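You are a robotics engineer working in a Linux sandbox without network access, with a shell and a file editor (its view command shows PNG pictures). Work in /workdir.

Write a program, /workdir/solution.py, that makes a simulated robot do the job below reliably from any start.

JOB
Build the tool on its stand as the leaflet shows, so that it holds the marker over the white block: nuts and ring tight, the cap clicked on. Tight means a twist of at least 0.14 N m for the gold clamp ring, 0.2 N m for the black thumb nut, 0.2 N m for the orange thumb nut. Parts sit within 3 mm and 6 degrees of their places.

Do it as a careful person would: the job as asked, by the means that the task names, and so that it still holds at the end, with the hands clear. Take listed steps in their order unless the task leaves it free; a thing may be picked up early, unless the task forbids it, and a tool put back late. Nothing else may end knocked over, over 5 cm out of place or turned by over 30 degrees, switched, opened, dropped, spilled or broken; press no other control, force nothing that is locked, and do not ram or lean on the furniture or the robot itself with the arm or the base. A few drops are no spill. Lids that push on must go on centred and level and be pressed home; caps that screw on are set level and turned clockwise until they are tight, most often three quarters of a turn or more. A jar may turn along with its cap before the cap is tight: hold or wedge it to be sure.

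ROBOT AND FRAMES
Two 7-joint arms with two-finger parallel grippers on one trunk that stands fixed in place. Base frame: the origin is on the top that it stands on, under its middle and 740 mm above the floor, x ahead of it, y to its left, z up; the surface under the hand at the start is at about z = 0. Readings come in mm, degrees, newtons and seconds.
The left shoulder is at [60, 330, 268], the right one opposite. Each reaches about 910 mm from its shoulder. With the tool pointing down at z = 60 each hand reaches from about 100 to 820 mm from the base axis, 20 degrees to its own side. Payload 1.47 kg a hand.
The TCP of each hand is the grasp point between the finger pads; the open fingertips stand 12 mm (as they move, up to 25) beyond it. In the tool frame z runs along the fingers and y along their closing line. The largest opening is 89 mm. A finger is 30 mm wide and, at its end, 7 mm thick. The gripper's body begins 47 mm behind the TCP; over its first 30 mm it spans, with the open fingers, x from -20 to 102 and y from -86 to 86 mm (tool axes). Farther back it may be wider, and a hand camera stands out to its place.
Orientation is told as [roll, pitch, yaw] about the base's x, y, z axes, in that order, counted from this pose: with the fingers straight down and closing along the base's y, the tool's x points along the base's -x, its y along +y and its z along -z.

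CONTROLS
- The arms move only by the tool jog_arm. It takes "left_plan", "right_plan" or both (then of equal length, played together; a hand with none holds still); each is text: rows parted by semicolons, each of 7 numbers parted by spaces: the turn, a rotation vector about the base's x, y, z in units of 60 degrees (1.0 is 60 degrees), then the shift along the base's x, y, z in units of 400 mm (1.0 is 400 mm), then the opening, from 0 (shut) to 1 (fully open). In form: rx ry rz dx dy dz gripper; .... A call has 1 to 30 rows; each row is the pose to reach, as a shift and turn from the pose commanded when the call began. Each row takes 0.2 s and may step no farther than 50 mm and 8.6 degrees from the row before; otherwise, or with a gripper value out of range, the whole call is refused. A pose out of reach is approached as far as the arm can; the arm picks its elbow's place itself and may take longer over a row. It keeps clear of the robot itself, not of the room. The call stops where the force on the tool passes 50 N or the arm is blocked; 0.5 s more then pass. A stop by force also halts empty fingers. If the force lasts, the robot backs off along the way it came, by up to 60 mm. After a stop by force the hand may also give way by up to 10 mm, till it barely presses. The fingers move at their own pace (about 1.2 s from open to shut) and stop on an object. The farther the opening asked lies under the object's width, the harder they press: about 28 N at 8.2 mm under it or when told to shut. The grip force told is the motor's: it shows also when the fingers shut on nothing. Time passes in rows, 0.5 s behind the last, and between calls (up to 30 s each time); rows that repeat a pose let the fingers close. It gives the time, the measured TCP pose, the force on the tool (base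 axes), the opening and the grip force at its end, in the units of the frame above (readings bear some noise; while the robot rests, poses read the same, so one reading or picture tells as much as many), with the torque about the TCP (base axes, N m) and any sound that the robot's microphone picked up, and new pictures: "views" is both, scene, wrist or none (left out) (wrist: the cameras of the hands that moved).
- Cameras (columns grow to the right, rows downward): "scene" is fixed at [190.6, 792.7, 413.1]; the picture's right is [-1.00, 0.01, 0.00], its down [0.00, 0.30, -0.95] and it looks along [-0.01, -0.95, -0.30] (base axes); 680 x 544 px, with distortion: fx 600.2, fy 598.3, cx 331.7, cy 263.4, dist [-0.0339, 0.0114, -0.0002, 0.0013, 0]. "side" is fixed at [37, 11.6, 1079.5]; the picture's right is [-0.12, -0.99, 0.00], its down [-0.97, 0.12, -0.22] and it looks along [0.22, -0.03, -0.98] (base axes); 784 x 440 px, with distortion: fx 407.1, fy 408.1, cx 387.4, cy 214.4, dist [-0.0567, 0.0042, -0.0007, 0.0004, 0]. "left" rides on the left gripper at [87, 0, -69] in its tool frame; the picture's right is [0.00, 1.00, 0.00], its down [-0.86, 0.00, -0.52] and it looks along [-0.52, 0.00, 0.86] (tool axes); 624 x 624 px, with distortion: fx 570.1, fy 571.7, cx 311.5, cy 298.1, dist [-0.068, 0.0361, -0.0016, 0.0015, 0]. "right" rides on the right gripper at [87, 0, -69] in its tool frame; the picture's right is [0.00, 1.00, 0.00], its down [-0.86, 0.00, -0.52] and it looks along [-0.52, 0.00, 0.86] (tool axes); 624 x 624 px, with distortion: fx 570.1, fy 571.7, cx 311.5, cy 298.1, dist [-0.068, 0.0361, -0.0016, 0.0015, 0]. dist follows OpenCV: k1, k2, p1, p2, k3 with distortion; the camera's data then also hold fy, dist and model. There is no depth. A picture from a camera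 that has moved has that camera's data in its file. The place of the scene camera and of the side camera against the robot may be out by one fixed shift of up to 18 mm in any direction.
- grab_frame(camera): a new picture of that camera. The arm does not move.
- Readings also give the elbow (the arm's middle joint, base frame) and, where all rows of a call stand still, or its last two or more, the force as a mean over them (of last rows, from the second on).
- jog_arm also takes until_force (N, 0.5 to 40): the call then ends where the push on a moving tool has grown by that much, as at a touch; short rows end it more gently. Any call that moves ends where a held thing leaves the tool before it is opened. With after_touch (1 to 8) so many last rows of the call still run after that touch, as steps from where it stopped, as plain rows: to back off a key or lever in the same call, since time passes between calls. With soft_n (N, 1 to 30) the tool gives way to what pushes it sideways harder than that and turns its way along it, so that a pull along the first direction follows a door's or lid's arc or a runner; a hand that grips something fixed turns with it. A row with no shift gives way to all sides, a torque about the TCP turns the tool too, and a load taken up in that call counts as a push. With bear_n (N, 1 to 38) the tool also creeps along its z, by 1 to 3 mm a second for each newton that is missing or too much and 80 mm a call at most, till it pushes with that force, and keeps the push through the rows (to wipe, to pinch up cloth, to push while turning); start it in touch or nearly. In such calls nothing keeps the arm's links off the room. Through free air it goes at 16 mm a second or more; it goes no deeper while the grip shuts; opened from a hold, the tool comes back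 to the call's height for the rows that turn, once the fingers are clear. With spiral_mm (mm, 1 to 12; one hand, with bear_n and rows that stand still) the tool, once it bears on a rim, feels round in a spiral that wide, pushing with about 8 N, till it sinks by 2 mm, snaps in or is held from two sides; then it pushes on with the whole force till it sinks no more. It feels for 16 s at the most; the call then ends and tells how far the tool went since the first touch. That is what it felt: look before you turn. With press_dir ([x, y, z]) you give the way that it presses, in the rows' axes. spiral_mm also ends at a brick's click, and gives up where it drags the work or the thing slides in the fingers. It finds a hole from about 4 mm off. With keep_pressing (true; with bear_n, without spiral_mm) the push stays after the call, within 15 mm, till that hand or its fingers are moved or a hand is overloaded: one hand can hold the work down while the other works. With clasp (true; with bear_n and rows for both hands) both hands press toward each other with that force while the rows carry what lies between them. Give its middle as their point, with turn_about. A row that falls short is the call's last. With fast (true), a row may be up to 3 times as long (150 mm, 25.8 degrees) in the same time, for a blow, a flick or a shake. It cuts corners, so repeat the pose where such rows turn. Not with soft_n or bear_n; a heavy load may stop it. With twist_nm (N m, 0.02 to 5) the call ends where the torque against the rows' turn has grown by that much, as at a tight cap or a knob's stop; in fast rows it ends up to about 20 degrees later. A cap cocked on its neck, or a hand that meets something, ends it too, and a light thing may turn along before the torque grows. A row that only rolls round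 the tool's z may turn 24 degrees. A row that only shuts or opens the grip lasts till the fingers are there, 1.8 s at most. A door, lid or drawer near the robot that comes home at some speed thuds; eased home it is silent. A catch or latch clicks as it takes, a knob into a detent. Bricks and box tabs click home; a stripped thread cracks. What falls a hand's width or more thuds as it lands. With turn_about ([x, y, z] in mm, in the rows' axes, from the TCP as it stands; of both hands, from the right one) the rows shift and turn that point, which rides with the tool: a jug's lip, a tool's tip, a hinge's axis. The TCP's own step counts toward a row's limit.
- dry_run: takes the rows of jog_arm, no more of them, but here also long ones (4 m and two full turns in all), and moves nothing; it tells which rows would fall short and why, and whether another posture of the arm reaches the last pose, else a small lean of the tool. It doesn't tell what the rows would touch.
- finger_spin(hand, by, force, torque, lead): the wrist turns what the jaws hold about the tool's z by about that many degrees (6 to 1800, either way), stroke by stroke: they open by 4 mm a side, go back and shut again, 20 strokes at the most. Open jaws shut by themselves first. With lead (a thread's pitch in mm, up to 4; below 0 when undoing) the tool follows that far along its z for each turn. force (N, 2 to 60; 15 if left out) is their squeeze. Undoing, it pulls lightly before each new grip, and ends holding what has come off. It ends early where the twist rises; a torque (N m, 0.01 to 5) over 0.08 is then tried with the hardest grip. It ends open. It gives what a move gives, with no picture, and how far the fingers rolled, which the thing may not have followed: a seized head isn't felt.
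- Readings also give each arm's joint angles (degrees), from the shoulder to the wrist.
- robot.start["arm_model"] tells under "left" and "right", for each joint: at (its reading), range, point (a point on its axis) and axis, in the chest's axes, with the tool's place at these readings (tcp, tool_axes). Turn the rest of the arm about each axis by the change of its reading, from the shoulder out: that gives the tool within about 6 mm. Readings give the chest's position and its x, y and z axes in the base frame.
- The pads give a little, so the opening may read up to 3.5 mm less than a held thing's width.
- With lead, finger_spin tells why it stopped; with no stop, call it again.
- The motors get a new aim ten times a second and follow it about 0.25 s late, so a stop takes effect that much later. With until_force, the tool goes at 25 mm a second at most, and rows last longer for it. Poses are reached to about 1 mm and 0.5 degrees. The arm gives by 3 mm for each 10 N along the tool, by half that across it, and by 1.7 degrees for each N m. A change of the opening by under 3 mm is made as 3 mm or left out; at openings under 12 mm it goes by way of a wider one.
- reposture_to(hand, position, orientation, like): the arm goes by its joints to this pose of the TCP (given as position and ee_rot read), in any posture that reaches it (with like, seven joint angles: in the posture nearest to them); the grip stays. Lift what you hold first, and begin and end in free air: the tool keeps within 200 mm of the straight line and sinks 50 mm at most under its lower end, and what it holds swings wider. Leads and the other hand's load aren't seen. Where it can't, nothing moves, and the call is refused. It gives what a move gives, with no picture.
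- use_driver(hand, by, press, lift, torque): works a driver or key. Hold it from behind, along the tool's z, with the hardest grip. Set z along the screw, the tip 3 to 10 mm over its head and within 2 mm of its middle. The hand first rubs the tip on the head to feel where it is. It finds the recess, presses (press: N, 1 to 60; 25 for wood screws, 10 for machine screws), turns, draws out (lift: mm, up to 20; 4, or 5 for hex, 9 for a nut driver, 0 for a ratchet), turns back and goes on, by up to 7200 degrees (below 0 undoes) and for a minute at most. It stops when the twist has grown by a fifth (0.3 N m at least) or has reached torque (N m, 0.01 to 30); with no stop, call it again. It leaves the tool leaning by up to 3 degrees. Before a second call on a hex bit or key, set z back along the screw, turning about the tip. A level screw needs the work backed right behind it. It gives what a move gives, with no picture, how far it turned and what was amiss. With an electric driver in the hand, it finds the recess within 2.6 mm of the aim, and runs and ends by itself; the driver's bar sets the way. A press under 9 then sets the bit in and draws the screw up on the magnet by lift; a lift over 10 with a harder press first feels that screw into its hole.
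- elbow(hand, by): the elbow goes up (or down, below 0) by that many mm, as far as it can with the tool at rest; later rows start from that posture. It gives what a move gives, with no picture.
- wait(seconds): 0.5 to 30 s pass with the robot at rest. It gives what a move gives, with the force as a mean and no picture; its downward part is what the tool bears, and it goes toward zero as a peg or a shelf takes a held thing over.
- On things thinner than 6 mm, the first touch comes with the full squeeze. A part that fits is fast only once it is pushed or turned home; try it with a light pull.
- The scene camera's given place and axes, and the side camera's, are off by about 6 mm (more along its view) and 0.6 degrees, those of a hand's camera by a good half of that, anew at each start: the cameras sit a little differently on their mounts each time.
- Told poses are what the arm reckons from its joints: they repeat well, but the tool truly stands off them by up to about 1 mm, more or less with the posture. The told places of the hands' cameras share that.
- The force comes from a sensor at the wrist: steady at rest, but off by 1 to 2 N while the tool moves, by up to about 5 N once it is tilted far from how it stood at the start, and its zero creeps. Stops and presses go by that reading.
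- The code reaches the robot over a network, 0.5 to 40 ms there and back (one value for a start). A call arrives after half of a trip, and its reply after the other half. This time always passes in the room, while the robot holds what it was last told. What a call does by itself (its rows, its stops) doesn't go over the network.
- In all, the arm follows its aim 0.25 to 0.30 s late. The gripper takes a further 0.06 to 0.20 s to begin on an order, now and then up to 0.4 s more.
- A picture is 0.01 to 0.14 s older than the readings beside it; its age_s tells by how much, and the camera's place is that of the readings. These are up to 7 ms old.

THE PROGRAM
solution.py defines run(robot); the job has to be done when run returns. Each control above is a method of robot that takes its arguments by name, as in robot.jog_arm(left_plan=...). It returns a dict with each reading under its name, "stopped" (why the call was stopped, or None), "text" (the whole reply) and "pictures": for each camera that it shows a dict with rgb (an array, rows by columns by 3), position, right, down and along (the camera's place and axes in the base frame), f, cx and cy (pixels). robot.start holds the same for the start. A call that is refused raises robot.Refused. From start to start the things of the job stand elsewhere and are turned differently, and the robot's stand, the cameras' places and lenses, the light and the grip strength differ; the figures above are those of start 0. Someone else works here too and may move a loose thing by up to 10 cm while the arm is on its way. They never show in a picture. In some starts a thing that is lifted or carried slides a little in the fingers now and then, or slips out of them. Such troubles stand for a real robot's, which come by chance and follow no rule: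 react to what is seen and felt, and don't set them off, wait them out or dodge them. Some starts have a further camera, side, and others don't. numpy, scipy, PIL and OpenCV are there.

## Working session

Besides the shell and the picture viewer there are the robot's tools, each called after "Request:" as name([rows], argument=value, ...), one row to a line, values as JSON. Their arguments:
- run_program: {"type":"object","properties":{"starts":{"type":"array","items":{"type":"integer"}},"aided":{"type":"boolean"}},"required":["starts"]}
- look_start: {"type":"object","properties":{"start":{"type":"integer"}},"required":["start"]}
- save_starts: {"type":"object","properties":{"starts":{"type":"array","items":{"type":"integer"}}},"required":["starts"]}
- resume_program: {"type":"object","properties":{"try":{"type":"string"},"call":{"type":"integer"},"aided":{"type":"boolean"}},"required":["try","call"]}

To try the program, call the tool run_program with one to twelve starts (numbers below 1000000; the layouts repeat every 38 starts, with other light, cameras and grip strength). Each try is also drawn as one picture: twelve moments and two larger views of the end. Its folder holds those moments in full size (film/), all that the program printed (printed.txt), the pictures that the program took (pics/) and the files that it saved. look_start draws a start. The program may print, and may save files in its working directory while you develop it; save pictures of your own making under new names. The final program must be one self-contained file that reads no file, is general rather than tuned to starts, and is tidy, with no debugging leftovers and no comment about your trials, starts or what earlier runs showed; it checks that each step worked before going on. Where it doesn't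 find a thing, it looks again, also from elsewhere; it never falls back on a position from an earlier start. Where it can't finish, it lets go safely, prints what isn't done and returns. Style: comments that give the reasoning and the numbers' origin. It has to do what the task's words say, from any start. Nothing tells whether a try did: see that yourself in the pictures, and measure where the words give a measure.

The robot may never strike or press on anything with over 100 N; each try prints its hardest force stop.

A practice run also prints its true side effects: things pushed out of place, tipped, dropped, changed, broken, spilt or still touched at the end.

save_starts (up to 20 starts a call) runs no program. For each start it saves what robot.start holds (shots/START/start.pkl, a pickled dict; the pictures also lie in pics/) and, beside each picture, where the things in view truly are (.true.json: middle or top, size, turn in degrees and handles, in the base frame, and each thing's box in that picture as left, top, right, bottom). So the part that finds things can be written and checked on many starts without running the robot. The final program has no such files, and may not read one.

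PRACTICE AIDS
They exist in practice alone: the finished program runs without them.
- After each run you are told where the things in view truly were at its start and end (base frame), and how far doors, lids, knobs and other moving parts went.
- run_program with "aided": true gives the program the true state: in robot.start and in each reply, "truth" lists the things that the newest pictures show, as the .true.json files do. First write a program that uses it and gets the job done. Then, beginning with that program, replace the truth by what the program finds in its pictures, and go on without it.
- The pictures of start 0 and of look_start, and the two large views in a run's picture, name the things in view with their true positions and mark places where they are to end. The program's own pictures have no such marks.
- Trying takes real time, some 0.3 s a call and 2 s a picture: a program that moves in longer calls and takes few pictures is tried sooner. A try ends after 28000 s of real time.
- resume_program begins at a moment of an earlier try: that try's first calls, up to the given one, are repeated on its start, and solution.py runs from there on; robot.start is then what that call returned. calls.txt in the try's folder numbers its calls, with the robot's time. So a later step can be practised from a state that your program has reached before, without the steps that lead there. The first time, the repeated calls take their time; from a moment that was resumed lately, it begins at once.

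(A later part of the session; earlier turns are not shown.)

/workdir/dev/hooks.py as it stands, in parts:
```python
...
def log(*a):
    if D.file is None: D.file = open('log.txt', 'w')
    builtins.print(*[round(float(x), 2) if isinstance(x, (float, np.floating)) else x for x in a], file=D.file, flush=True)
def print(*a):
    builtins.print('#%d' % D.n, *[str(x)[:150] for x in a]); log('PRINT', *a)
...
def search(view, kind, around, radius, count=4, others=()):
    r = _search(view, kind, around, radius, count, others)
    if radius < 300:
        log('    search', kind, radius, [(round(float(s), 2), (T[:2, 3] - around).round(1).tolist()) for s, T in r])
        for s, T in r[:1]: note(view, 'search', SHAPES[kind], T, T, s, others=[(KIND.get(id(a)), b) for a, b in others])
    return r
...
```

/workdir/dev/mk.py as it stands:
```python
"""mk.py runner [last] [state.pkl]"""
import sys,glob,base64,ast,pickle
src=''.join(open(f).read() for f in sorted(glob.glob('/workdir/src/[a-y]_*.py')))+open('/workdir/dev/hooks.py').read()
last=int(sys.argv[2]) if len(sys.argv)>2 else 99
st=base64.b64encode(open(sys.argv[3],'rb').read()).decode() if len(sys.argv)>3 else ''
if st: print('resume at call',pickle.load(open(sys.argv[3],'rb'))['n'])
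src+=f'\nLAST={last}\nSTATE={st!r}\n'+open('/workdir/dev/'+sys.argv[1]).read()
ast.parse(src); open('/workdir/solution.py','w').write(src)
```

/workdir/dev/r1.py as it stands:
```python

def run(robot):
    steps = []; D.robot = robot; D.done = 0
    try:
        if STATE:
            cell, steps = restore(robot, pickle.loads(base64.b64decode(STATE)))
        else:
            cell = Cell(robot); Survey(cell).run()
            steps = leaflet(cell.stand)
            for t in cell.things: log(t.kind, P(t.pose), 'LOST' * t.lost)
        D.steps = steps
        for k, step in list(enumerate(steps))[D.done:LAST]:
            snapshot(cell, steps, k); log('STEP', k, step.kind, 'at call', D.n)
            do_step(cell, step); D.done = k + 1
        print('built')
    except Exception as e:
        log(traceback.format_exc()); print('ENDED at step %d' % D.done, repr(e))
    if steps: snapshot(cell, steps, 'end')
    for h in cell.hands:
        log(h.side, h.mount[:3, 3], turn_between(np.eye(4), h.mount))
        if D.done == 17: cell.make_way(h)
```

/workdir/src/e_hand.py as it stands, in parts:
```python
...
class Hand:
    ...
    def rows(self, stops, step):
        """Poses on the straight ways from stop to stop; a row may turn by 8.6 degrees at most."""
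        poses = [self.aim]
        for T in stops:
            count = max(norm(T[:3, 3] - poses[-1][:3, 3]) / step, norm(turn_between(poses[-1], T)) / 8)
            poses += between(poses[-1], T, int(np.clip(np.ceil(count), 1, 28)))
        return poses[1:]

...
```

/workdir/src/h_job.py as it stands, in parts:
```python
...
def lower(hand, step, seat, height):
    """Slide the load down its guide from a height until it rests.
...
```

View /workdir/view/a.png

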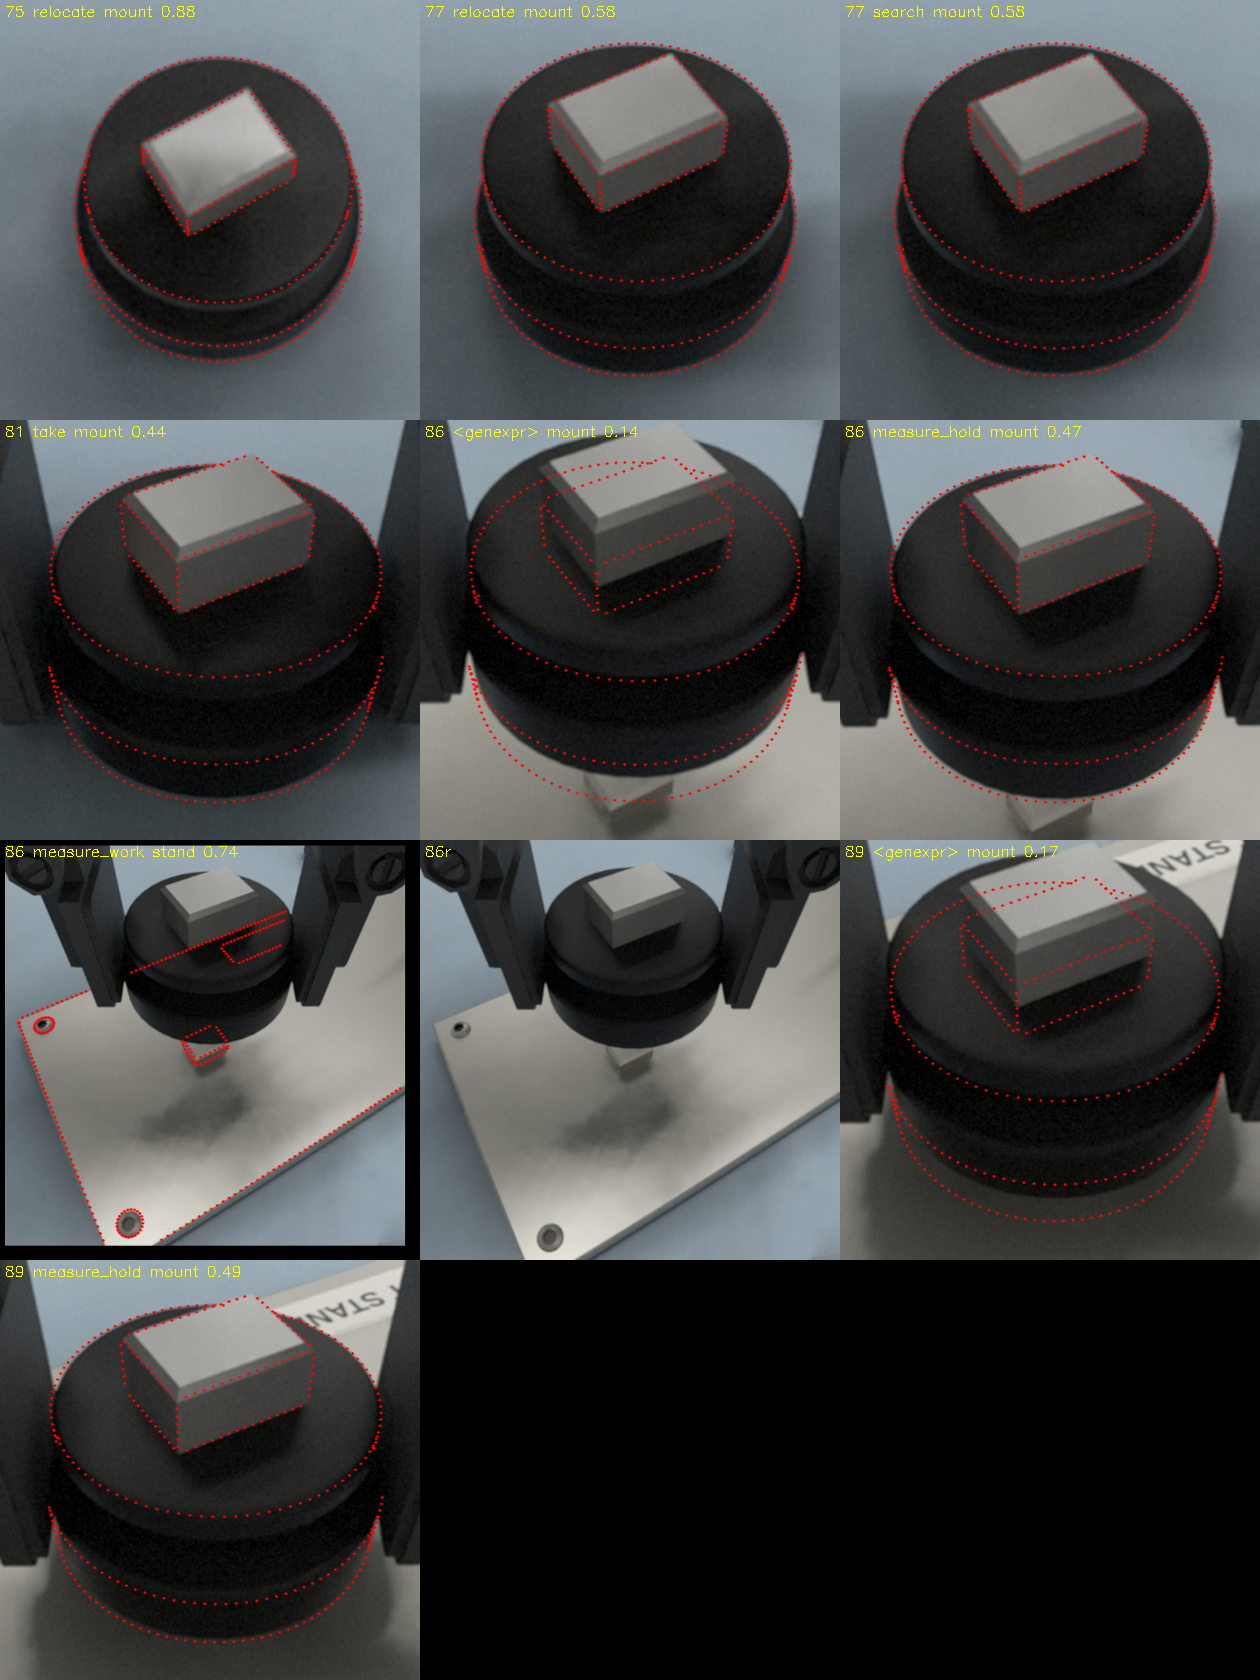

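```bash
cd /workdir; cat > dev/t36.py <<'E'
"""statistics of lower(): tries and final offset per kind"""
import sys,re,glob,collections,numpy as np
np.set_printoptions(precision=1,suppress=True,linewidth=200)
S=collections.defaultdict(list)
for f in sorted(sum((glob.glob('/workdir/runs/%s*/log.txt'%a) for a in sys.argv[1:]),[])):
    L=open(f).read().split('\n'); run=f.split('/')[-2]
    for i,l in enumerate(L):
        if l.startswith(' > lower'):
            kind=l[9:].strip(); rows=[]; fail=False; first=None; sp=0
            for x in L[i+1:]:
                if x.startswith('PRINT'): fail=True; break
                if x.startswith(' >') or x.startswith('STEP'): break
                m=re.search(r"#(\d+) t\S+ jog (\w) \d+ (\{.*?\})? \[(.*?)\] \[(.*?)\]",x)
                if not m: continue
                p=np.array(eval(m[4])); r=np.array(eval(m[5]))
                if first is None: first=p; n=m[1]; yaw=r[2]; side=m[2]
                if m[3] and 'until_force' in m[3]: rows.append(p)
                if m[3] and ('spiral' in m[3] or 'soft' in m[3]): sp+=1; rows.append(p)
                if m[3] and "'bear_n': 5" in m[3]: break
            if rows: S[kind].append((run,n,side,yaw,len(rows)-sp,sp,fail,rows[-1][:2]-first[:2]))
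for k,v in S.items():
    print(k,len(v),'tries',[('%d'%x[4])+'s'*x[5]+'!'*x[6] for x in v])
    for x in v:
        if x[4]>2 or x[6]: print('     ',*x)
E
python dev/t36.py 038 040 041 033 | cut -c1-400
```

```text
mount 26 tries ['1', '19!', '1', '6', '5', '1', '1', '1', '1', '1', '1', '4', '1', '1', '2', '1', '1', '5', '1', '1', '19!', '6', '4', '1', '6', '1']
      033_start13 47 l 15.2 19 0 True [ 2.3 -2. ]
      033_start16 77 r 179.5 6 0 False [ 0.5 -1. ]
      033_start17 68 l -90.2 5 0 False [-0.7  1.2]
      033_start27 80 l -14.9 4 0 False [-0.5  0.5]
      041_start30 50 r -90.1 5 0 False [-0.6  0.9]
      041_start33 87 r 150.1 19 0 True [ 2.5 -1.8]
      041_start33 167 r -179.6 6 0 False [ 0.  -0.6]
      041_start34 60 l 120.4 4 0 False [-0.8  1.1]
      041_start36 61 r 15.3 6 0 False [-1.9 -0.4]
block 24 tries ['1', '6', '1', '4', '5', '1', '6', '6', '1', '3', '1', '5', '1', '3', '1', '4', '5', '1', '3', '3', '1', '1', '1', '1']
      033_start13 150 r -89.6 6 0 False [-0.4 -1.2]
      033_start17 99 l 89.6 4 0 False [-0.7  2.2]
      033_start18 72 r -89.5 5 0 False [-1.   0.3]
      033_start22 145 r -89.8 6 0 False [-0.9 -0.9]
      033_start24 72 r -90.0 6 0 False [-0.4 -0.6]
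      033_start26 114 r 89.8 3 0 False [1.1 2.1]
      040_start19 97 r -89.1 5 0 False [-0.5 -0.4]
      040_start26 103 r 90.9 3 0 False [0.8 1.2]
      041_start29 81 l -89.4 4 0 False [-1.5  0.1]
      041_start30 82 r -89.4 5 0 False [-0.7 -0.8]
      041_start32 79 r 90.8 3 0 False [0.2 1. ]
      041_start33 221 r 91.1 3 0 False [1.4 0.7]
post 48 tries ['1', '1', '1', '1', '1', '1', '3', '1', '1', '3', '1', '1', '1', '1', '1', '1', '1', '1', '1', '3', '1', '1', '1', '1', '1', '1', '1', '1', '1', '1', '1', '3', '1', '1', '1s', '3', '1', '1', '1', '1', '1', '1', '1', '5', '1', '1', '1', '3']
      033_start17 125 l 89.8 3 0 False [0.6 1.2]
      033_start18 122 l 89.7 3 0 False [0.1 1.7]
      033_start26 157 l 90.3 3 0 False [-0.1  0.8]
      041_start29 124 l 90.3 3 0 False [0.  1.4]
      041_start31 142 l 90.7 3 0 False [0.4 1.4]
      041_start35 116 r -89.5 5 0 False [-0.5 -0.2]
      041_start37 161 l 90.0 3 0 False [0.4 2.1]
body 24 tries ['19!', '1', '1', '2', '1', '1', '1', '1', '1', '1', '1', '6', '1', '1', '1', '1', '1', '1', '1', '1', '1', '1', '1', '1']
      033_start12 197 l -90.3 19 0 True [ 2.8 -2.7]
      040_start19 190 r -90.8 6 0 False [-0.6  0.5]
black nut 41 tries ['1', '1', '1', '1', '1', '1', '1', '1', '1', '1', '1', '1', '1', '1', '1', '1', '1', '1', '1', '1', '1', '1', '1', '1', '1', '1', '1', '1', '1', '1', '1', '1', '1', '1', '1', '1', '1', '1', '1', '1', '1']
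rod 36 tries ['1', '1', '1', '1', '1', '1', '1', '1', '1', '1', '1', '1', '1', '1', '1', '1', '1', '1', '1', '1', '1', '1', '1', '1', '1', '1', '1', '1', '3', '1', '1', '1', '1', '1', '1', '1']
      041_start31 473 l -105.4 3 0 False [1.5 0.5]
carriage 19 tries ['1', '1', '1', '1', '3', '1', '1', '1', '1', '1', '1', '1', '1', '1', '1', '19!', '1', '1', '1']
      033_start18 414 r -89.7 3 0 False [0.5 1.7]
      041_start33 675 r -89.9 19 0 True [ 2.4 -1.3]
spring 36 tries ['1', '1', '1', '1', '1', '1', '1', '1', '9', '2', '1', '1', '1', '1', '1', '1', '1', '1', '1', '1', '1', '1', '1', '1', '1', '1', '1', '1', '1', '1', '1', '1', '1', '1', '1', '1']
      033_start18 434 r -120.0 9 0 False [2.2 0.9]
plate 18 tries ['1', '1', '1', '1', '2', '1', '1', '1', '1', '1', '1', '1', '1', '1', '1', '1', '1', '1']
orange nut 18 tries ['1', '1', '1', '1', '1', '1', '1', '1', '1', '1', '1', '1', '1', '1', '1', '1', '1', '1']
marker 18 tries ['1s', '2ss', '1', '1', '2s', '1s', '1', '1', '1', '1', '1', '1', '1s', '1', '1s', '1s', '2s', '1']
ring 21 tries ['1ss', '1s', '3ssss', '3ssss', '1s', '1ss', '1', '1', '1', '1s', '5sssss!', '1', '1ss', '2sss', '5sssss!', '1s', '1ss', '1s', '1ss', '1', '1s']
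      033_start13 770 l -59.5 3 4 False [-0.4 -0.1]
      033_start16 720 r -60.3 3 4 False [-0.1 -0.6]
      040_start19 905 r -60.1 5 5 True [1.1 3.9]
      041_start28 593 l 119.8 5 5 True [ 1.3 -2.3]
cap 18 tries ['1', '1', '1', '1', '1', '1', '1', '1', '1', '1', '1', '1', '1', '2ss', '1', '2ss', '1', '1']
```

```bash
cd /workdir; python dev/mk.py r1.py 99; python -c "import ast;ast.parse(open('solution.py').read())"; (timeout 3000 python dev/mc.py n $(seq 0 37) > /tmp/mc_n2.txt 2>&1 &)
```

```text
(no output)
```

Request:
run_program(starts=[67,70,72,73,39,40,42,43,44,46,47,53])

```text
start 67: the program ran to its end; ended at 1395 s after 729 calls; force stops 0; side effects: none; picture: runs/042_start67/film.png
truly, at the start (base frame, mm): block mount middle [206.0, -103.0, 17.0], turned -12.0 degrees; white sample block middle [381.0, -193.0, 21.0], turned 9.0 degrees; profile post middle [154.0, 131.0, 38.0], turned 127.0 degrees; profile post middle [420.0, 188.0, 38.0], turned -88.0 degrees; tool body middle [263.0, 492.0, 54.0], turned 83.0 degrees; guide rod middle [443.0, 71.0, 52.0], turned -89.0 degrees; coil spring middle [446.0, -3.0, 37.0], turned -89.0 degrees; guide rod middle [444.0, 31.0, 52.0], turned -89.0 degrees; coil spring middle [446.0, -38.0, 37.0], turned -89.0 degrees; marker carriage middle [116.0, 25.0, 18.0], turned 149.0 degrees; green spring plate middle [280.0, -224.0, 6.0], turned -23.0 degrees; tracing marker middle [447.0, -113.0, 84.0], turned -89.0 degrees; black thumb nut middle [162.0, 271.0, 8.0], turned -81.0 degrees; black thumb nut middle [411.0, 143.0, 8.0], turned 87.0 degrees; orange thumb nut middle [475.0, 186.0, 8.0], turned 129.0 degrees; gold clamp ring middle [300.0, -91.0, 8.0], turned -16.0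 degrees
truly, at the end (base frame, mm): block mount middle [290.0, 50.0, 29.0], turned 90.0 degrees; white sample block middle [290.0, 50.0, 57.0], turned -90.0 degrees; profile post middle [290.0, 195.0, 49.0], turned -180.0 degrees; profile post middle [290.0, 250.0, 49.0], turned 90.0 degrees; tool body middle [290.0, 165.0, 141.0], turned -90.0 degrees; guide rod middle [304.0, 87.0, 138.0], turned 45.0 degrees; coil spring middle [277.0, 88.0, 158.0], turned 45.0 degrees; guide rod middle [276.0, 87.0, 138.0], turned -107.0 degrees; coil spring middle [304.0, 87.0, 158.0], turned 120.0 degrees; marker carriage middle [290.0, 62.0, 129.0], turned -92.0 degrees; green spring plate middle [290.0, 97.0, 182.0], turned -90.0 degrees; tracing marker middle [289.0, 38.0, 143.0], turned -16.0 degrees; black thumb nut middle [290.0, 195.0, 108.0], turned 131.0 degrees; black thumb nut middle [290.0, 250.0, 108.0], turned 61.0 degrees; orange thumb nut middle [290.0, 108.0, 195.0], turned -44.0 degrees; gold clamp ring middle [289.0, 38.0, 149.0], turned 79.0 degrees
#727 built

start 70: the program ran to its end; ended at 1517 s after 800 calls; force stops 0; side effects: none; picture: runs/042_start70/film.png
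truly, at the start (base frame, mm): block mount middle [528.0, -102.0, 17.0], turned 41.0 degrees; white sample block middle [314.0, -131.0, 21.0], turned 140.0 degrees; profile post middle [183.0, 289.0, 38.0], turned -27.0 degrees; profile post middle [355.0, 423.0, 38.0], turned 96.0 degrees; tool body middle [228.0, 518.0, 54.0], turned -7.0 degrees; guide rod middle [413.0, -9.0, 52.0], turned -88.0 degrees; coil spring middle [417.0, -82.0, 37.0], turned -88.0 degrees; guide rod middle [414.0, -49.0, 52.0], turned -88.0 degrees; coil spring middle [418.0, -117.0, 37.0], turned -88.0 degrees; marker carriage middle [283.0, -276.0, 18.0], turned 21.0 degrees; green spring plate middle [147.0, -256.0, 6.0], turned 138.0 degrees; tracing marker middle [421.0, -192.0, 84.0], turned -88.0 degrees; black thumb nut middle [395.0, 350.0, 8.0], turned 180.0 degrees; black thumb nut middle [211.0, 351.0, 8.0], turned -42.0 degrees; orange thumb nut middle [418.0, 225.0, 8.0], turned 110.0 degrees; gold clamp ring middle [94.0, 45.0, 8.0], turned -141.0 degrees
truly, at the end (base frame, mm): block mount middle [290.0, 50.0, 29.0], turned -90.0 degrees; white sample block middle [291.0, 50.0, 57.0], turned -90.0 degrees; profile post middle [290.0, 196.0, 49.0], turned 0.0 degrees; profile post middle [290.0, 250.0, 49.0], turned 91.0 degrees; tool body middle [290.0, 166.0, 141.0], turned -90.0 degrees; guide rod middle [304.0, 87.0, 138.0], turned 166.0 degrees; coil spring middle [277.0, 88.0, 158.0], turned 88.0 degrees; guide rod middle [277.0, 88.0, 138.0], turned -107.0 degrees; coil spring middle [305.0, 87.0, 158.0], turned 106.0 degrees; marker carriage middle [290.0, 62.0, 129.0], turned -92.0 degrees; green spring plate middle [291.0, 97.0, 182.0], turned -90.0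 degrees; tracing marker middle [289.0, 38.0, 143.0], turned 87.0 degrees; black thumb nut middle [290.0, 250.0, 108.0], turned 79.0 degrees; black thumb nut middle [290.0, 195.0, 108.0], turned 51.0 degrees; orange thumb nut middle [291.0, 108.0, 195.0], turned 129.0 degrees; gold clamp ring middle [289.0, 38.0, 149.0], turned 134.0 degrees
#472 the carriage is not where it was
#481 found carriage [321.1 -236.7 0.0 y7.6 t0.0]
#798 built

start 72: the program ran to its end; ended at 1544 s after 833 calls; force stops 0; side effects: ts roof on the floor; picture: runs/042_start72/film.png
truly, at the start (base frame, mm): block mount middle [290.0, -78.0, 17.0], turned 36.0 degrees; white sample block middle [199.0, -218.0, 21.0], turned 140.0 degrees; profile post middle [407.0, 230.0, 38.0], turned 7.0 degrees; profile post middle [304.0, 545.0, 38.0], turned 130.0 degrees; tool body middle [152.0, 502.0, 54.0], turned 99.0 degrees; guide rod middle [390.0, -85.0, 52.0], turned -83.0 degrees; coil spring middle [401.0, -158.0, 37.0], turned -83.0 degrees; guide rod middle [395.0, -125.0, 52.0], turned -83.0 degrees; coil spring middle [405.0, -193.0, 37.0], turned -83.0 degrees; marker carriage middle [440.0, 106.0, 18.0], turned -18.0 degrees; green spring plate middle [128.0, 101.0, 6.0], turned -75.0 degrees; tracing marker middle [414.0, -267.0, 84.0], turned -83.0 degrees; black thumb nut middle [153.0, 175.0, 8.0], turned -105.0 degrees; black thumb nut middle [205.0, 229.0, 8.0], turned 37.0 degrees; orange thumb nut middle [417.0, 479.0, 8.0], turned 166.0 degrees; gold clamp ring middle [311.0, -249.0, 8.0], turned 10.0 degrees
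truly, at the end (base frame, mm): block mount middle [290.0, 50.0, 29.0], turned 90.0 degrees; white sample block middle [290.0, 50.0, 57.0], turned -90.0 degrees; profile post middle [291.0, 195.0, 49.0], turned -89.0 degrees; profile post middle [290.0, 249.0, 49.0], turned 0.0 degrees; tool body middle [290.0, 166.0, 141.0], turned -90.0 degrees; guide rod middle [305.0, 88.0, 138.0], turned 75.0 degrees; coil spring middle [277.0, 87.0, 158.0], turned 68.0 degrees; guide rod middle [277.0, 88.0, 138.0], turned -105.0 degrees; coil spring middle [305.0, 89.0, 158.0], turned 140.0 degrees; marker carriage middle [291.0, 62.0, 129.0], turned -90.0 degrees; green spring plate middle [-163.0, 657.0, -734.0], turned 106.0 degrees; tracing marker middle [414.0, -267.0, 84.0], turned -83.0 degrees; black thumb nut middle [290.0, 250.0, 108.0], turned -20.0 degrees; black thumb nut middle [290.0, 195.0, 108.0], turned 25.0 degrees; orange thumb nut middle [417.0, 479.0, 8.0], turned 166.0 degrees; gold clamp ring middle [311.0, -249.0, 8.0], turned 10.0 degrees
#51 the mount slipped out of the fingers
#60 found mount [290.5 -78.8 0.0 y-143.7 t0.0]
#565 the rod does not go in
#580 found rod [393.0 -83.7 11.4 y-74.1 t5.8]
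#587 the rod slipped out of the fingers
#596 found rod [498.4 -118.1 15.0 y142.9 t90.0]
#606 the fingers closed to 0 mm on the rod
#615 found rod [502.9 -112.3 1.3 y150.9 t81.0]
#689 the spring slipped out of the fingers
#698 found spring [405.5 -191.8 20.0 y-97.1 t0.0]
#732 the plate slipped out of the fingers
#786 no clear way for the right hand
#786 no clear way for the right hand
#786 no clear way for the right hand
#786 no clear way for the right hand
#786 no clear way for the right hand
#803 no clear way for the left hand
#833 ENDED at step 12 Trouble("the plate can't be found")

start 73: the program ran to its end; ended at 1486 s after 770 calls; force stops 0; side effects: none; picture: runs/042_start73/film.png
truly, at the start (base frame, mm): block mount middle [184.0, 50.0, 17.0], turned 109.0 degrees; white sample block middle [383.0, -385.0, 21.0], turned 84.0 degrees; profile post middle [437.0, 245.0, 38.0], turned -29.0 degrees; profile post middle [447.0, 80.0, 38.0], turned -130.0 degrees; tool body middle [274.0, 324.0, 54.0], turned -89.0 degrees; guide rod middle [413.0, -135.0, 52.0], turned -128.0 degrees; coil spring middle [368.0, -194.0, 37.0], turned -128.0 degrees; guide rod middle [388.0, -167.0, 52.0], turned -128.0 degrees; coil spring middle [346.0, -222.0, 37.0], turned -128.0 degrees; marker carriage middle [140.0, -218.0, 18.0], turned -91.0 degrees; green spring plate middle [428.0, 15.0, 6.0], turned -96.0 degrees; tracing marker middle [300.0, -281.0, 84.0], turned -128.0 degrees; black thumb nut middle [338.0, 231.0, 8.0], turned 17.0 degrees; black thumb nut middle [119.0, 204.0, 8.0], turned -90.0 degrees; orange thumb nut middle [182.0, 158.0, 8.0], turned -14.0 degrees; gold clamp ring middle [190.0, -132.0, 8.0], turned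 168.0 degrees
truly, at the end (base frame, mm): block mount middle [290.0, -50.0, 29.0], turned 90.0 degrees; white sample block middle [290.0, -50.0, 57.0], turned -90.0 degrees; profile post middle [290.0, 150.0, 49.0], turned 0.0 degrees; profile post middle [291.0, 95.0, 49.0], turned 90.0 degrees; tool body middle [290.0, 65.0, 141.0], turned -90.0 degrees; guide rod middle [275.0, -13.0, 138.0], turned 44.0 degrees; coil spring middle [275.0, -12.0, 158.0], turned 29.0 degrees; guide rod middle [303.0, -13.0, 138.0], turned 136.0 degrees; coil spring middle [303.0, -13.0, 158.0], turned 119.0 degrees; marker carriage middle [289.0, -39.0, 129.0], turned -91.0 degrees; green spring plate middle [290.0, -3.0, 182.0], turned -90.0 degrees; tracing marker middle [289.0, -62.0, 143.0], turned -60.0 degrees; black thumb nut middle [290.0, 150.0, 108.0], turned 156.0 degrees; black thumb nut middle [290.0, 95.0, 108.0], turned -97.0 degrees; orange thumb nut middle [290.0, 7.0, 195.0], turned 125.0 degrees; gold clamp ring middle [289.0, -62.0, 149.0], turned -70.0 degrees
#88 the post slipped out of the fingers
#97 found post [445.8 185.9 12.4 y-71.5 t90.0]
#768 built

start 39: the program ran to its end; ended at 1383 s after 726 calls; force stops 0; side effects: none; picture: runs/042_start39/film.png
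truly, at the start (base frame, mm): block mount middle [184.0, 17.0, 17.0], turned -157.0 degrees; white sample block middle [236.0, -328.0, 21.0], turned 72.0 degrees; profile post middle [183.0, 449.0, 38.0], turned -74.0 degrees; profile post middle [437.0, 332.0, 38.0], turned -140.0 degrees; tool body middle [376.0, 533.0, 54.0], turned -174.0 degrees; guide rod middle [430.0, -17.0, 52.0], turned -94.0 degrees; coil spring middle [426.0, -91.0, 37.0], turned -94.0 degrees; guide rod middle [427.0, -57.0, 52.0], turned -94.0 degrees; coil spring middle [424.0, -126.0, 37.0], turned -94.0 degrees; marker carriage middle [361.0, -292.0, 18.0], turned -126.0 degrees; green spring plate middle [157.0, -129.0, 6.0], turned -47.0 degrees; tracing marker middle [419.0, -200.0, 84.0], turned -94.0 degrees; black thumb nut middle [451.0, 150.0, 8.0], turned -65.0 degrees; black thumb nut middle [387.0, 97.0, 8.0], turned -4.0 degrees; orange thumb nut middle [315.0, 348.0, 8.0], turned 179.0 degrees; gold clamp ring middle [267.0, -207.0, 8.0], turned -1.0 degrees
truly, at the end (base frame, mm): block mount middle [290.0, 50.0, 29.0], turned 90.0 degrees; white sample block middle [290.0, 50.0, 57.0], turned -89.0 degrees; profile post middle [290.0, 195.0, 49.0], turned -90.0 degrees; profile post middle [290.0, 250.0, 49.0], turned 0.0 degrees; tool body middle [290.0, 166.0, 141.0], turned -90.0 degrees; guide rod middle [304.0, 87.0, 138.0], turned 106.0 degrees; coil spring middle [276.0, 88.0, 158.0], turned 90.0 degrees; guide rod middle [276.0, 88.0, 138.0], turned -105.0 degrees; coil spring middle [304.0, 88.0, 158.0], turned 121.0 degrees; marker carriage middle [290.0, 62.0, 129.0], turned -91.0 degrees; green spring plate middle [291.0, 97.0, 182.0], turned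 -90.0 degrees; tracing marker middle [290.0, 39.0, 143.0], turned 59.0 degrees; black thumb nut middle [290.0, 250.0, 108.0], turned -55.0 degrees; black thumb nut middle [290.0, 195.0, 108.0], turned 71.0 degrees; orange thumb nut middle [290.0, 108.0, 195.0], turned -44.0 degrees; gold clamp ring middle [290.0, 39.0, 149.0], turned 51.0 degrees
#724 built

start 40: the program ran to its end; ended at 1395 s after 757 calls; force stops 0; side effects: none; picture: runs/042_start40/film.png
truly, at the start (base frame, mm): block mount middle [365.0, -215.0, 17.0], turned 157.0 degrees; white sample block middle [156.0, -117.0, 21.0], turned 103.0 degrees; profile post middle [290.0, 628.0, 38.0], turned 110.0 degrees; profile post middle [401.0, 285.0, 38.0], turned 70.0 degrees; tool body middle [193.0, 468.0, 54.0], turned -140.0 degrees; guide rod middle [428.0, 110.0, 52.0], turned -105.0 degrees; coil spring middle [410.0, 39.0, 37.0], turned -105.0 degrees; guide rod middle [418.0, 72.0, 52.0], turned -105.0 degrees; coil spring middle [401.0, 5.0, 37.0], turned -105.0 degrees; marker carriage middle [110.0, 27.0, 18.0], turned 158.0 degrees; green spring plate middle [142.0, 199.0, 6.0], turned -121.0 degrees; tracing marker middle [381.0, -67.0, 84.0], turned -105.0 degrees; black thumb nut middle [422.0, 534.0, 8.0], turned -114.0 degrees; black thumb nut middle [449.0, 226.0, 8.0], turned -165.0 degrees; orange thumb nut middle [428.0, 461.0, 8.0], turned -166.0 degrees; gold clamp ring middle [278.0, -11.0, 8.0], turned 79.0 degrees
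truly, at the end (base frame, mm): block mount middle [290.0, 150.0, 29.0], turned -90.0 degrees; white sample block middle [289.0, 150.0, 57.0], turned -90.0 degrees; profile post middle [290.0, 295.0, 49.0], turned 90.0 degrees; profile post middle [290.0, 350.0, 49.0], turned 90.0 degrees; tool body middle [290.0, 265.0, 141.0], turned -90.0 degrees; guide rod middle [304.0, 187.0, 138.0], turned -44.0 degrees; coil spring middle [276.0, 187.0, 158.0], turned 74.0 degrees; guide rod middle [276.0, 187.0, 138.0], turned -105.0 degrees; coil spring middle [304.0, 187.0, 158.0], turned 120.0 degrees; marker carriage middle [290.0, 162.0, 129.0], turned -91.0 degrees; green spring plate middle [291.0, 197.0, 182.0], turned -91.0 degrees; tracing marker middle [290.0, 138.0, 143.0], turned -158.0 degrees; black thumb nut middle [290.0, 295.0, 108.0], turned -152.0 degrees; black thumb nut middle [290.0, 350.0, 108.0], turned 175.0 degrees; orange thumb nut middle [290.0, 208.0, 195.0], turned -65.0 degrees; gold clamp ring middle [290.0, 138.0, 149.0], turned -13.0 degrees
#755 built

start 42: the program ran to its end; ended at 1542 s after 834 calls; force stops 0; side effects: none; picture: runs/042_start42/film.png
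truly, at the start (base frame, mm): block mount middle [456.0, -79.0, 17.0], turned -80.0 degrees; white sample block middle [12.0, 130.0, 21.0], turned -155.0 degrees; profile post middle [364.0, 527.0, 38.0], turned -29.0 degrees; profile post middle [333.0, 384.0, 38.0], turned -144.0 degrees; tool body middle [237.0, 489.0, 54.0], turned 98.0 degrees; guide rod middle [348.0, 77.0, 52.0], turned -89.0 degrees; coil spring middle [351.0, 3.0, 37.0], turned -89.0 degrees; guide rod middle [349.0, 37.0, 52.0], turned -89.0 degrees; coil spring middle [352.0, -32.0, 37.0], turned -89.0 degrees; marker carriage middle [202.0, -103.0, 18.0], turned -161.0 degrees; green spring plate middle [348.0, -257.0, 6.0], turned 178.0 degrees; tracing marker middle [353.0, -107.0, 84.0], turned -89.0 degrees; black thumb nut middle [110.0, 167.0, 8.0], turned -144.0 degrees; black thumb nut middle [357.0, 456.0, 8.0], turned 94.0 degrees; orange thumb nut middle [358.0, 163.0, 8.0], turned 162.0 degrees; gold clamp ring middle [244.0, -216.0, 8.0], turned -6.0 degrees
truly, at the end (base frame, mm): block mount middle [240.0, 100.0, 29.0], turned 90.0 degrees; white sample block middle [241.0, 100.0, 57.0], turned -90.0 degrees; profile post middle [240.0, 245.0, 49.0], turned 180.0 degrees; profile post middle [240.0, 300.0, 49.0], turned 90.0 degrees; tool body middle [240.0, 215.0, 141.0], turned -90.0 degrees; guide rod middle [226.0, 137.0, 138.0], turned 75.0 degrees; coil spring middle [226.0, 138.0, 158.0], turned 76.0 degrees; guide rod middle [254.0, 137.0, 138.0], turned 15.0 degrees; coil spring middle [253.0, 137.0, 158.0], turned 124.0 degrees; marker carriage middle [240.0, 111.0, 129.0], turned -90.0 degrees; green spring plate middle [240.0, 147.0, 182.0], turned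 -90.0 degrees; tracing marker middle [240.0, 88.0, 143.0], turned 176.0 degrees; black thumb nut middle [240.0, 245.0, 108.0], turned -34.0 degrees; black thumb nut middle [240.0, 300.0, 108.0], turned 165.0 degrees; orange thumb nut middle [240.0, 157.0, 195.0], turned -113.0 degrees; gold clamp ring middle [240.0, 88.0, 149.0], turned -35.0 degrees
#68 the fingers closed to 0 mm on the block
#79 found block [12.2 126.4 0.0 y-155.8 t0.0]
#88 the fingers closed to 0 mm on the block
#101 found block [10.5 125.7 0.0 y-155.9 t0.0]
#109 the fingers closed to 41 mm on the block
#118 found block [5.3 129.4 0.0 y-154.2 t0.0]
#126 the fingers closed to 0 mm on the block
#141 found block [3.1 130.4 -0.0 y-154.5 t0.0]
#571 the carriage does not go in
#832 built

start 43: the program ran to its end; ended at 1400 s after 744 calls; force stops 0; side effects: none; picture: runs/042_start43/film.png
truly, at the start (base frame, mm): block mount middle [301.0, -388.0, 17.0], turned -67.0 degrees; white sample block middle [410.0, -519.0, 21.0], turned -76.0 degrees; profile post middle [295.0, 245.0, 38.0], turned 55.0 degrees; profile post middle [459.0, -104.0, 38.0], turned 1.0 degrees; tool body middle [134.0, 147.0, 54.0], turned -73.0 degrees; guide rod middle [425.0, -238.0, 52.0], turned -88.0 degrees; coil spring middle [429.0, -312.0, 37.0], turned -88.0 degrees; guide rod middle [426.0, -278.0, 52.0], turned -88.0 degrees; coil spring middle [430.0, -347.0, 37.0], turned -88.0 degrees; marker carriage middle [430.0, -7.0, 18.0], turned -170.0 degrees; green spring plate middle [442.0, -167.0, 6.0], turned 118.0 degrees; tracing marker middle [432.0, -422.0, 84.0], turned -88.0 degrees; black thumb nut middle [471.0, 119.0, 8.0], turned 31.0 degrees; black thumb nut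 middle [336.0, 152.0, 8.0], turned 108.0 degrees; orange thumb nut middle [457.0, 227.0, 8.0], turned -93.0 degrees; gold clamp ring middle [191.0, -489.0, 8.0], turned 120.0 degrees
truly, at the end (base frame, mm): block mount middle [290.0, -150.0, 29.0], turned 90.0 degrees; white sample block middle [290.0, -149.0, 57.0], turned -90.0 degrees; profile post middle [290.0, -5.0, 49.0], turned -180.0 degrees; profile post middle [290.0, 50.0, 49.0], turned -90.0 degrees; tool body middle [290.0, -35.0, 141.0], turned -90.0 degrees; guide rod middle [304.0, -113.0, 138.0], turned 135.0 degrees; coil spring middle [276.0, -112.0, 158.0], turned 31.0 degrees; guide rod middle [276.0, -113.0, 138.0], turned -105.0 degrees; coil spring middle [304.0, -113.0, 158.0], turned 119.0 degrees; marker carriage middle [290.0, -138.0, 129.0], turned -90.0 degrees; green spring plate middle [290.0, -103.0, 182.0], turned -91.0 degrees; tracing marker middle [290.0, -162.0, 143.0], turned 1.0 degrees; black thumb nut middle [290.0, 50.0, 108.0], turned 101.0 degrees; black thumb nut middle [290.0, -5.0, 108.0], turned 98.0 degrees; orange thumb nut middle [290.0, -92.0, 195.0], turned -109.0 degrees; gold clamp ring middle [290.0, -162.0, 149.0], turned -72.0 degrees
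#742 built

start 44: the program ran to its end; ended at 1912 s after 1188 calls; force stops 0; side effects: none; picture: runs/042_start44/film.png
truly, at the start (base frame, mm): block mount middle [436.0, 120.0, 17.0], turned -40.0 degrees; white sample block middle [264.0, -120.0, 21.0], turned -123.0 degrees; profile post middle [411.0, 366.0, 38.0], turned -13.0 degrees; profile post middle [317.0, 371.0, 38.0], turned 72.0 degrees; tool body middle [213.0, 468.0, 54.0], turned 173.0 degrees; guide rod middle [414.0, -40.0, 52.0], turned -83.0 degrees; coil spring middle [424.0, -113.0, 37.0], turned -83.0 degrees; guide rod middle [419.0, -79.0, 52.0], turned -83.0 degrees; coil spring middle [429.0, -148.0, 37.0], turned -83.0 degrees; marker carriage middle [53.0, -117.0, 18.0], turned 114.0 degrees; green spring plate middle [143.0, -9.0, 6.0], turned -157.0 degrees; tracing marker middle [438.0, -222.0, 84.0], turned -83.0 degrees; black thumb nut middle [295.0, 540.0, 8.0], turned 177.0 degrees; black thumb nut middle [454.0, 199.0, 8.0], turned 63.0 degrees; orange thumb nut middle [401.0, 241.0, 8.0], turned -135.0 degrees; gold clamp ring middle [395.0, -332.0, 8.0], turned -163.0 degrees
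truly, at the end (base frame, mm): block mount middle [290.0, 50.0, 29.0], turned -90.0 degrees; white sample block middle [290.0, 50.0, 57.0], turned -89.0 degrees; profile post middle [291.0, 250.0, 49.0], turned -180.0 degrees; profile post middle [290.0, 195.0, 49.0], turned 0.0 degrees; tool body middle [290.0, 166.0, 141.0], turned -90.0 degrees; guide rod middle [304.0, 87.0, 138.0], turned 104.0 degrees; coil spring middle [277.0, 88.0, 158.0], turned 85.0 degrees; guide rod middle [276.0, 87.0, 138.0], turned -76.0 degrees; coil spring middle [303.0, 86.0, 158.0], turned 118.0 degrees; marker carriage middle [288.0, 62.0, 123.0], turned -93.0 degrees; green spring plate middle [291.0, 97.0, 182.0], turned -90.0 degrees; tracing marker middle [438.0, -222.0, 84.0], turned -99.0 degrees; black thumb nut middle [290.0, 250.0, 108.0], turned -136.0 degrees; black thumb nut middle [290.0, 195.0, 108.0], turned -91.0 degrees; orange thumb nut middle [290.0, 108.0, 195.0], turned -13.0 degrees; gold clamp ring middle [395.0, -332.0, 8.0], turned -163.0 degrees
#224 the black nut slipped out of the fingers
#233 found black nut [453.4 199.5 0.0 y134.0 t0.0]
#513 the rod does not go in
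#527 found rod [384.6 -110.8 23.0 y134.4 t90.0]
#563 the carriage is not where it was
#572 found carriage [109.8 -142.6 0.0 y121.4 t0.0]
#583 reposture_to was refused: it found no way there; nothing moved; trying a higher way
#602 the carriage slipped out of the fingers
#617 found carriage [160.3 -269.9 0.0 y-133.2 t0.0]
#816 the marker does not go in
#855 the marker does not go in
#894 the marker does not go in
#936 the marker does not go in
#977 the marker does not go in
#1016 the marker does not go in
#1055 the marker does not go in
#1094 the marker does not go in
#1133 the marker does not go in
#1148 found marker [437.9 -221.5 23.0 y-85.6 t0.0]
#1180 the marker does not go in
#1188 ENDED at step 14 Trouble('the marker could not be put on')

start 46: the program ran to its end; ended at 1398 s after 741 calls; force stops 0; side effects: none; picture: runs/042_start46/film.png
truly, at the start (base frame, mm): block mount middle [113.0, -192.0, 17.0], turned 135.0 degrees; white sample block middle [235.0, -259.0, 21.0], turned -128.0 degrees; profile post middle [356.0, 338.0, 38.0], turned -148.0 degrees; profile post middle [468.0, 152.0, 38.0], turned -129.0 degrees; tool body middle [271.0, 341.0, 54.0], turned -103.0 degrees; guide rod middle [426.0, -159.0, 52.0], turned -105.0 degrees; coil spring middle [410.0, -231.0, 37.0], turned -105.0 degrees; guide rod middle [416.0, -198.0, 52.0], turned -105.0 degrees; coil spring middle [401.0, -265.0, 37.0], turned -105.0 degrees; marker carriage middle [124.0, 69.0, 18.0], turned 160.0 degrees; green spring plate middle [412.0, 29.0, 6.0], turned 52.0 degrees; tracing marker middle [382.0, -337.0, 84.0], turned -105.0 degrees; black thumb nut middle [142.0, 204.0, 8.0], turned -160.0 degrees; black thumb nut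 middle [186.0, 367.0, 8.0], turned 50.0 degrees; orange thumb nut middle [408.0, -48.0, 8.0], turned -139.0 degrees; gold clamp ring middle [278.0, -382.0, 8.0], turned -179.0 degrees
truly, at the end (base frame, mm): block mount middle [290.0, -50.0, 29.0], turned -90.0 degrees; white sample block middle [290.0, -50.0, 57.0], turned -90.0 degrees; profile post middle [291.0, 95.0, 49.0], turned 90.0 degrees; profile post middle [290.0, 150.0, 49.0], turned -90.0 degrees; tool body middle [290.0, 65.0, 141.0], turned -90.0 degrees; guide rod middle [304.0, -14.0, 138.0], turned 15.0 degrees; coil spring middle [275.0, -12.0, 158.0], turned 34.0 degrees; guide rod middle [276.0, -13.0, 138.0], turned -75.0 degrees; coil spring middle [303.0, -13.0, 158.0], turned 121.0 degrees; marker carriage middle [289.0, -38.0, 129.0], turned -91.0 degrees; green spring plate middle [291.0, -3.0, 182.0], turned -90.0 degrees; tracing marker middle [289.0, -62.0, 143.0], turned 90.0 degrees; black thumb nut middle [290.0, 150.0, 108.0], turned -70.0 degrees; black thumb nut middle [290.0, 95.0, 108.0], turned -16.0 degrees; orange thumb nut middle [290.0, 8.0, 195.0], turned 1.0 degrees; gold clamp ring middle [288.0, -62.0, 149.0], turned 78.0 degrees
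#739 built

start 47: the program ran to its end; ended at 1457 s after 783 calls; force stops 0; side effects: none; picture: runs/042_start47/film.png
truly, at the start (base frame, mm): block mount middle [39.0, -118.0, 17.0], turned 42.0 degrees; white sample block middle [193.0, -539.0, 21.0], turned -16.0 degrees; profile post middle [264.0, 90.0, 38.0], turned 124.0 degrees; profile post middle [344.0, 16.0, 38.0], turned 119.0 degrees; tool body middle [103.0, 123.0, 54.0], turned 77.0 degrees; guide rod middle [377.0, -294.0, 52.0], turned -93.0 degrees; coil spring middle [375.0, -368.0, 37.0], turned -93.0 degrees; guide rod middle [375.0, -334.0, 52.0], turned -93.0 degrees; coil spring middle [373.0, -403.0, 37.0], turned -93.0 degrees; marker carriage middle [515.0, -372.0, 18.0], turned -94.0 degrees; green spring plate middle [252.0, -382.0, 6.0], turned 80.0 degrees; tracing marker middle [370.0, -478.0, 84.0], turned -93.0 degrees; black thumb nut middle [377.0, -143.0, 8.0], turned 47.0 degrees; black thumb nut middle [97.0, -35.0, 8.0], turned -55.0 degrees; orange thumb nut middle [391.0, 153.0, 8.0], turned -116.0 degrees; gold clamp ring middle [313.0, -605.0, 8.0], turned -49.0 degrees
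truly, at the end (base frame, mm): block mount middle [240.0, -200.0, 29.0], turned 90.0 degrees; white sample block middle [240.0, -200.0, 57.0], turned -90.0 degrees; profile post middle [241.0, 0.0, 49.0], turned 0.0 degrees; profile post middle [240.0, -55.0, 49.0], turned 0.0 degrees; tool body middle [240.0, -85.0, 141.0], turned -90.0 degrees; guide rod middle [226.0, -163.0, 138.0], turned 45.0 degrees; coil spring middle [226.0, -162.0, 158.0], turned 28.0 degrees; guide rod middle [254.0, -163.0, 138.0], turned 75.0 degrees; coil spring middle [254.0, -163.0, 158.0], turned 120.0 degrees; marker carriage middle [240.0, -188.0, 129.0], turned -91.0 degrees; green spring plate middle [240.0, -153.0, 182.0], turned -91.0 degrees; tracing marker middle [240.0, -211.0, 143.0], turned -88.0 degrees; black thumb nut middle [240.0, 0.0, 108.0], turned 96.0 degrees; black thumb nut middle [240.0, -55.0, 108.0], turned 66.0 degrees; orange thumb nut middle [240.0, -142.0, 195.0], turned -123.0 degrees; gold clamp ring middle [240.0, -211.0, 149.0], turned -165.0 degrees
#781 built

start 53: the program ran to its end; ended at 1255 s after 698 calls; force stops 0; side effects: none; picture: runs/042_start53/film.png
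truly, at the start (base frame, mm): block mount middle [376.0, -197.0, 17.0], turned -22.0 degrees; white sample block middle [279.0, -592.0, 21.0], turned -176.0 degrees; profile post middle [399.0, 267.0, 38.0], turned -104.0 degrees; profile post middle [188.0, 340.0, 38.0], turned 112.0 degrees; tool body middle [193.0, 70.0, 54.0], turned -177.0 degrees; guide rod middle [358.0, -325.0, 52.0], turned -107.0 degrees; coil spring middle [338.0, -396.0, 37.0], turned -107.0 degrees; guide rod middle [346.0, -363.0, 52.0], turned -107.0 degrees; coil spring middle [328.0, -429.0, 37.0], turned -107.0 degrees; marker carriage middle [213.0, -397.0, 18.0], turned -86.0 degrees; green spring plate middle [0.0, -218.0, 6.0], turned -158.0 degrees; tracing marker middle [305.0, -501.0, 84.0], turned -107.0 degrees; black thumb nut middle [20.0, 206.0, 8.0], turned 31.0 degrees; black thumb nut middle [353.0, 116.0, 8.0], turned -2.0 degrees; orange thumb nut middle [182.0, 162.0, 8.0], turned -62.0 degrees; gold clamp ring middle [498.0, -361.0, 8.0], turned 126.0 degrees
truly, at the end (base frame, mm): block mount middle [240.0, -200.0, 29.0], turned -90.0 degrees; white sample block middle [241.0, -200.0, 57.0], turned -90.0 degrees; profile post middle [240.0, -1.0, 49.0], turned -180.0 degrees; profile post middle [241.0, -55.0, 49.0], turned 0.0 degrees; tool body middle [241.0, -84.0, 141.0], turned -90.0 degrees; guide rod middle [255.0, -163.0, 138.0], turned -31.0 degrees; coil spring middle [227.0, -163.0, 158.0], turned 92.0 degrees; guide rod middle [227.0, -163.0, 138.0], turned -90.0 degrees; coil spring middle [255.0, -163.0, 158.0], turned 120.0 degrees; marker carriage middle [241.0, -188.0, 129.0], turned -90.0 degrees; green spring plate middle [-1.0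, -217.0, 6.0], turned -158.0 degrees; tracing marker middle [305.0, -501.0, 84.0], turned -107.0 degrees; black thumb nut middle [240.0, -55.0, 108.0], turned -72.0 degrees; black thumb nut middle [240.0, 0.0, 108.0], turned -142.0 degrees; orange thumb nut middle [182.0, 162.0, 8.0], turned -62.0 degrees; gold clamp ring middle [498.0, -361.0, 8.0], turned 126.0 degrees
#578 no clear way for the right hand
#596 no clear way for the right hand
#614 no clear way for the right hand
#628 the right hand did not get through: out of reach
#635 the right hand did not get through: out of reach
#642 the right hand did not get through: out of reach
#656 no clear way for the right hand
#669 the right hand did not get through: out of reach
#676 the right hand did not get through: out of reach
#690 no clear way for the right hand
#698 ENDED at step 12 Trouble('the plate could not be put on')
```

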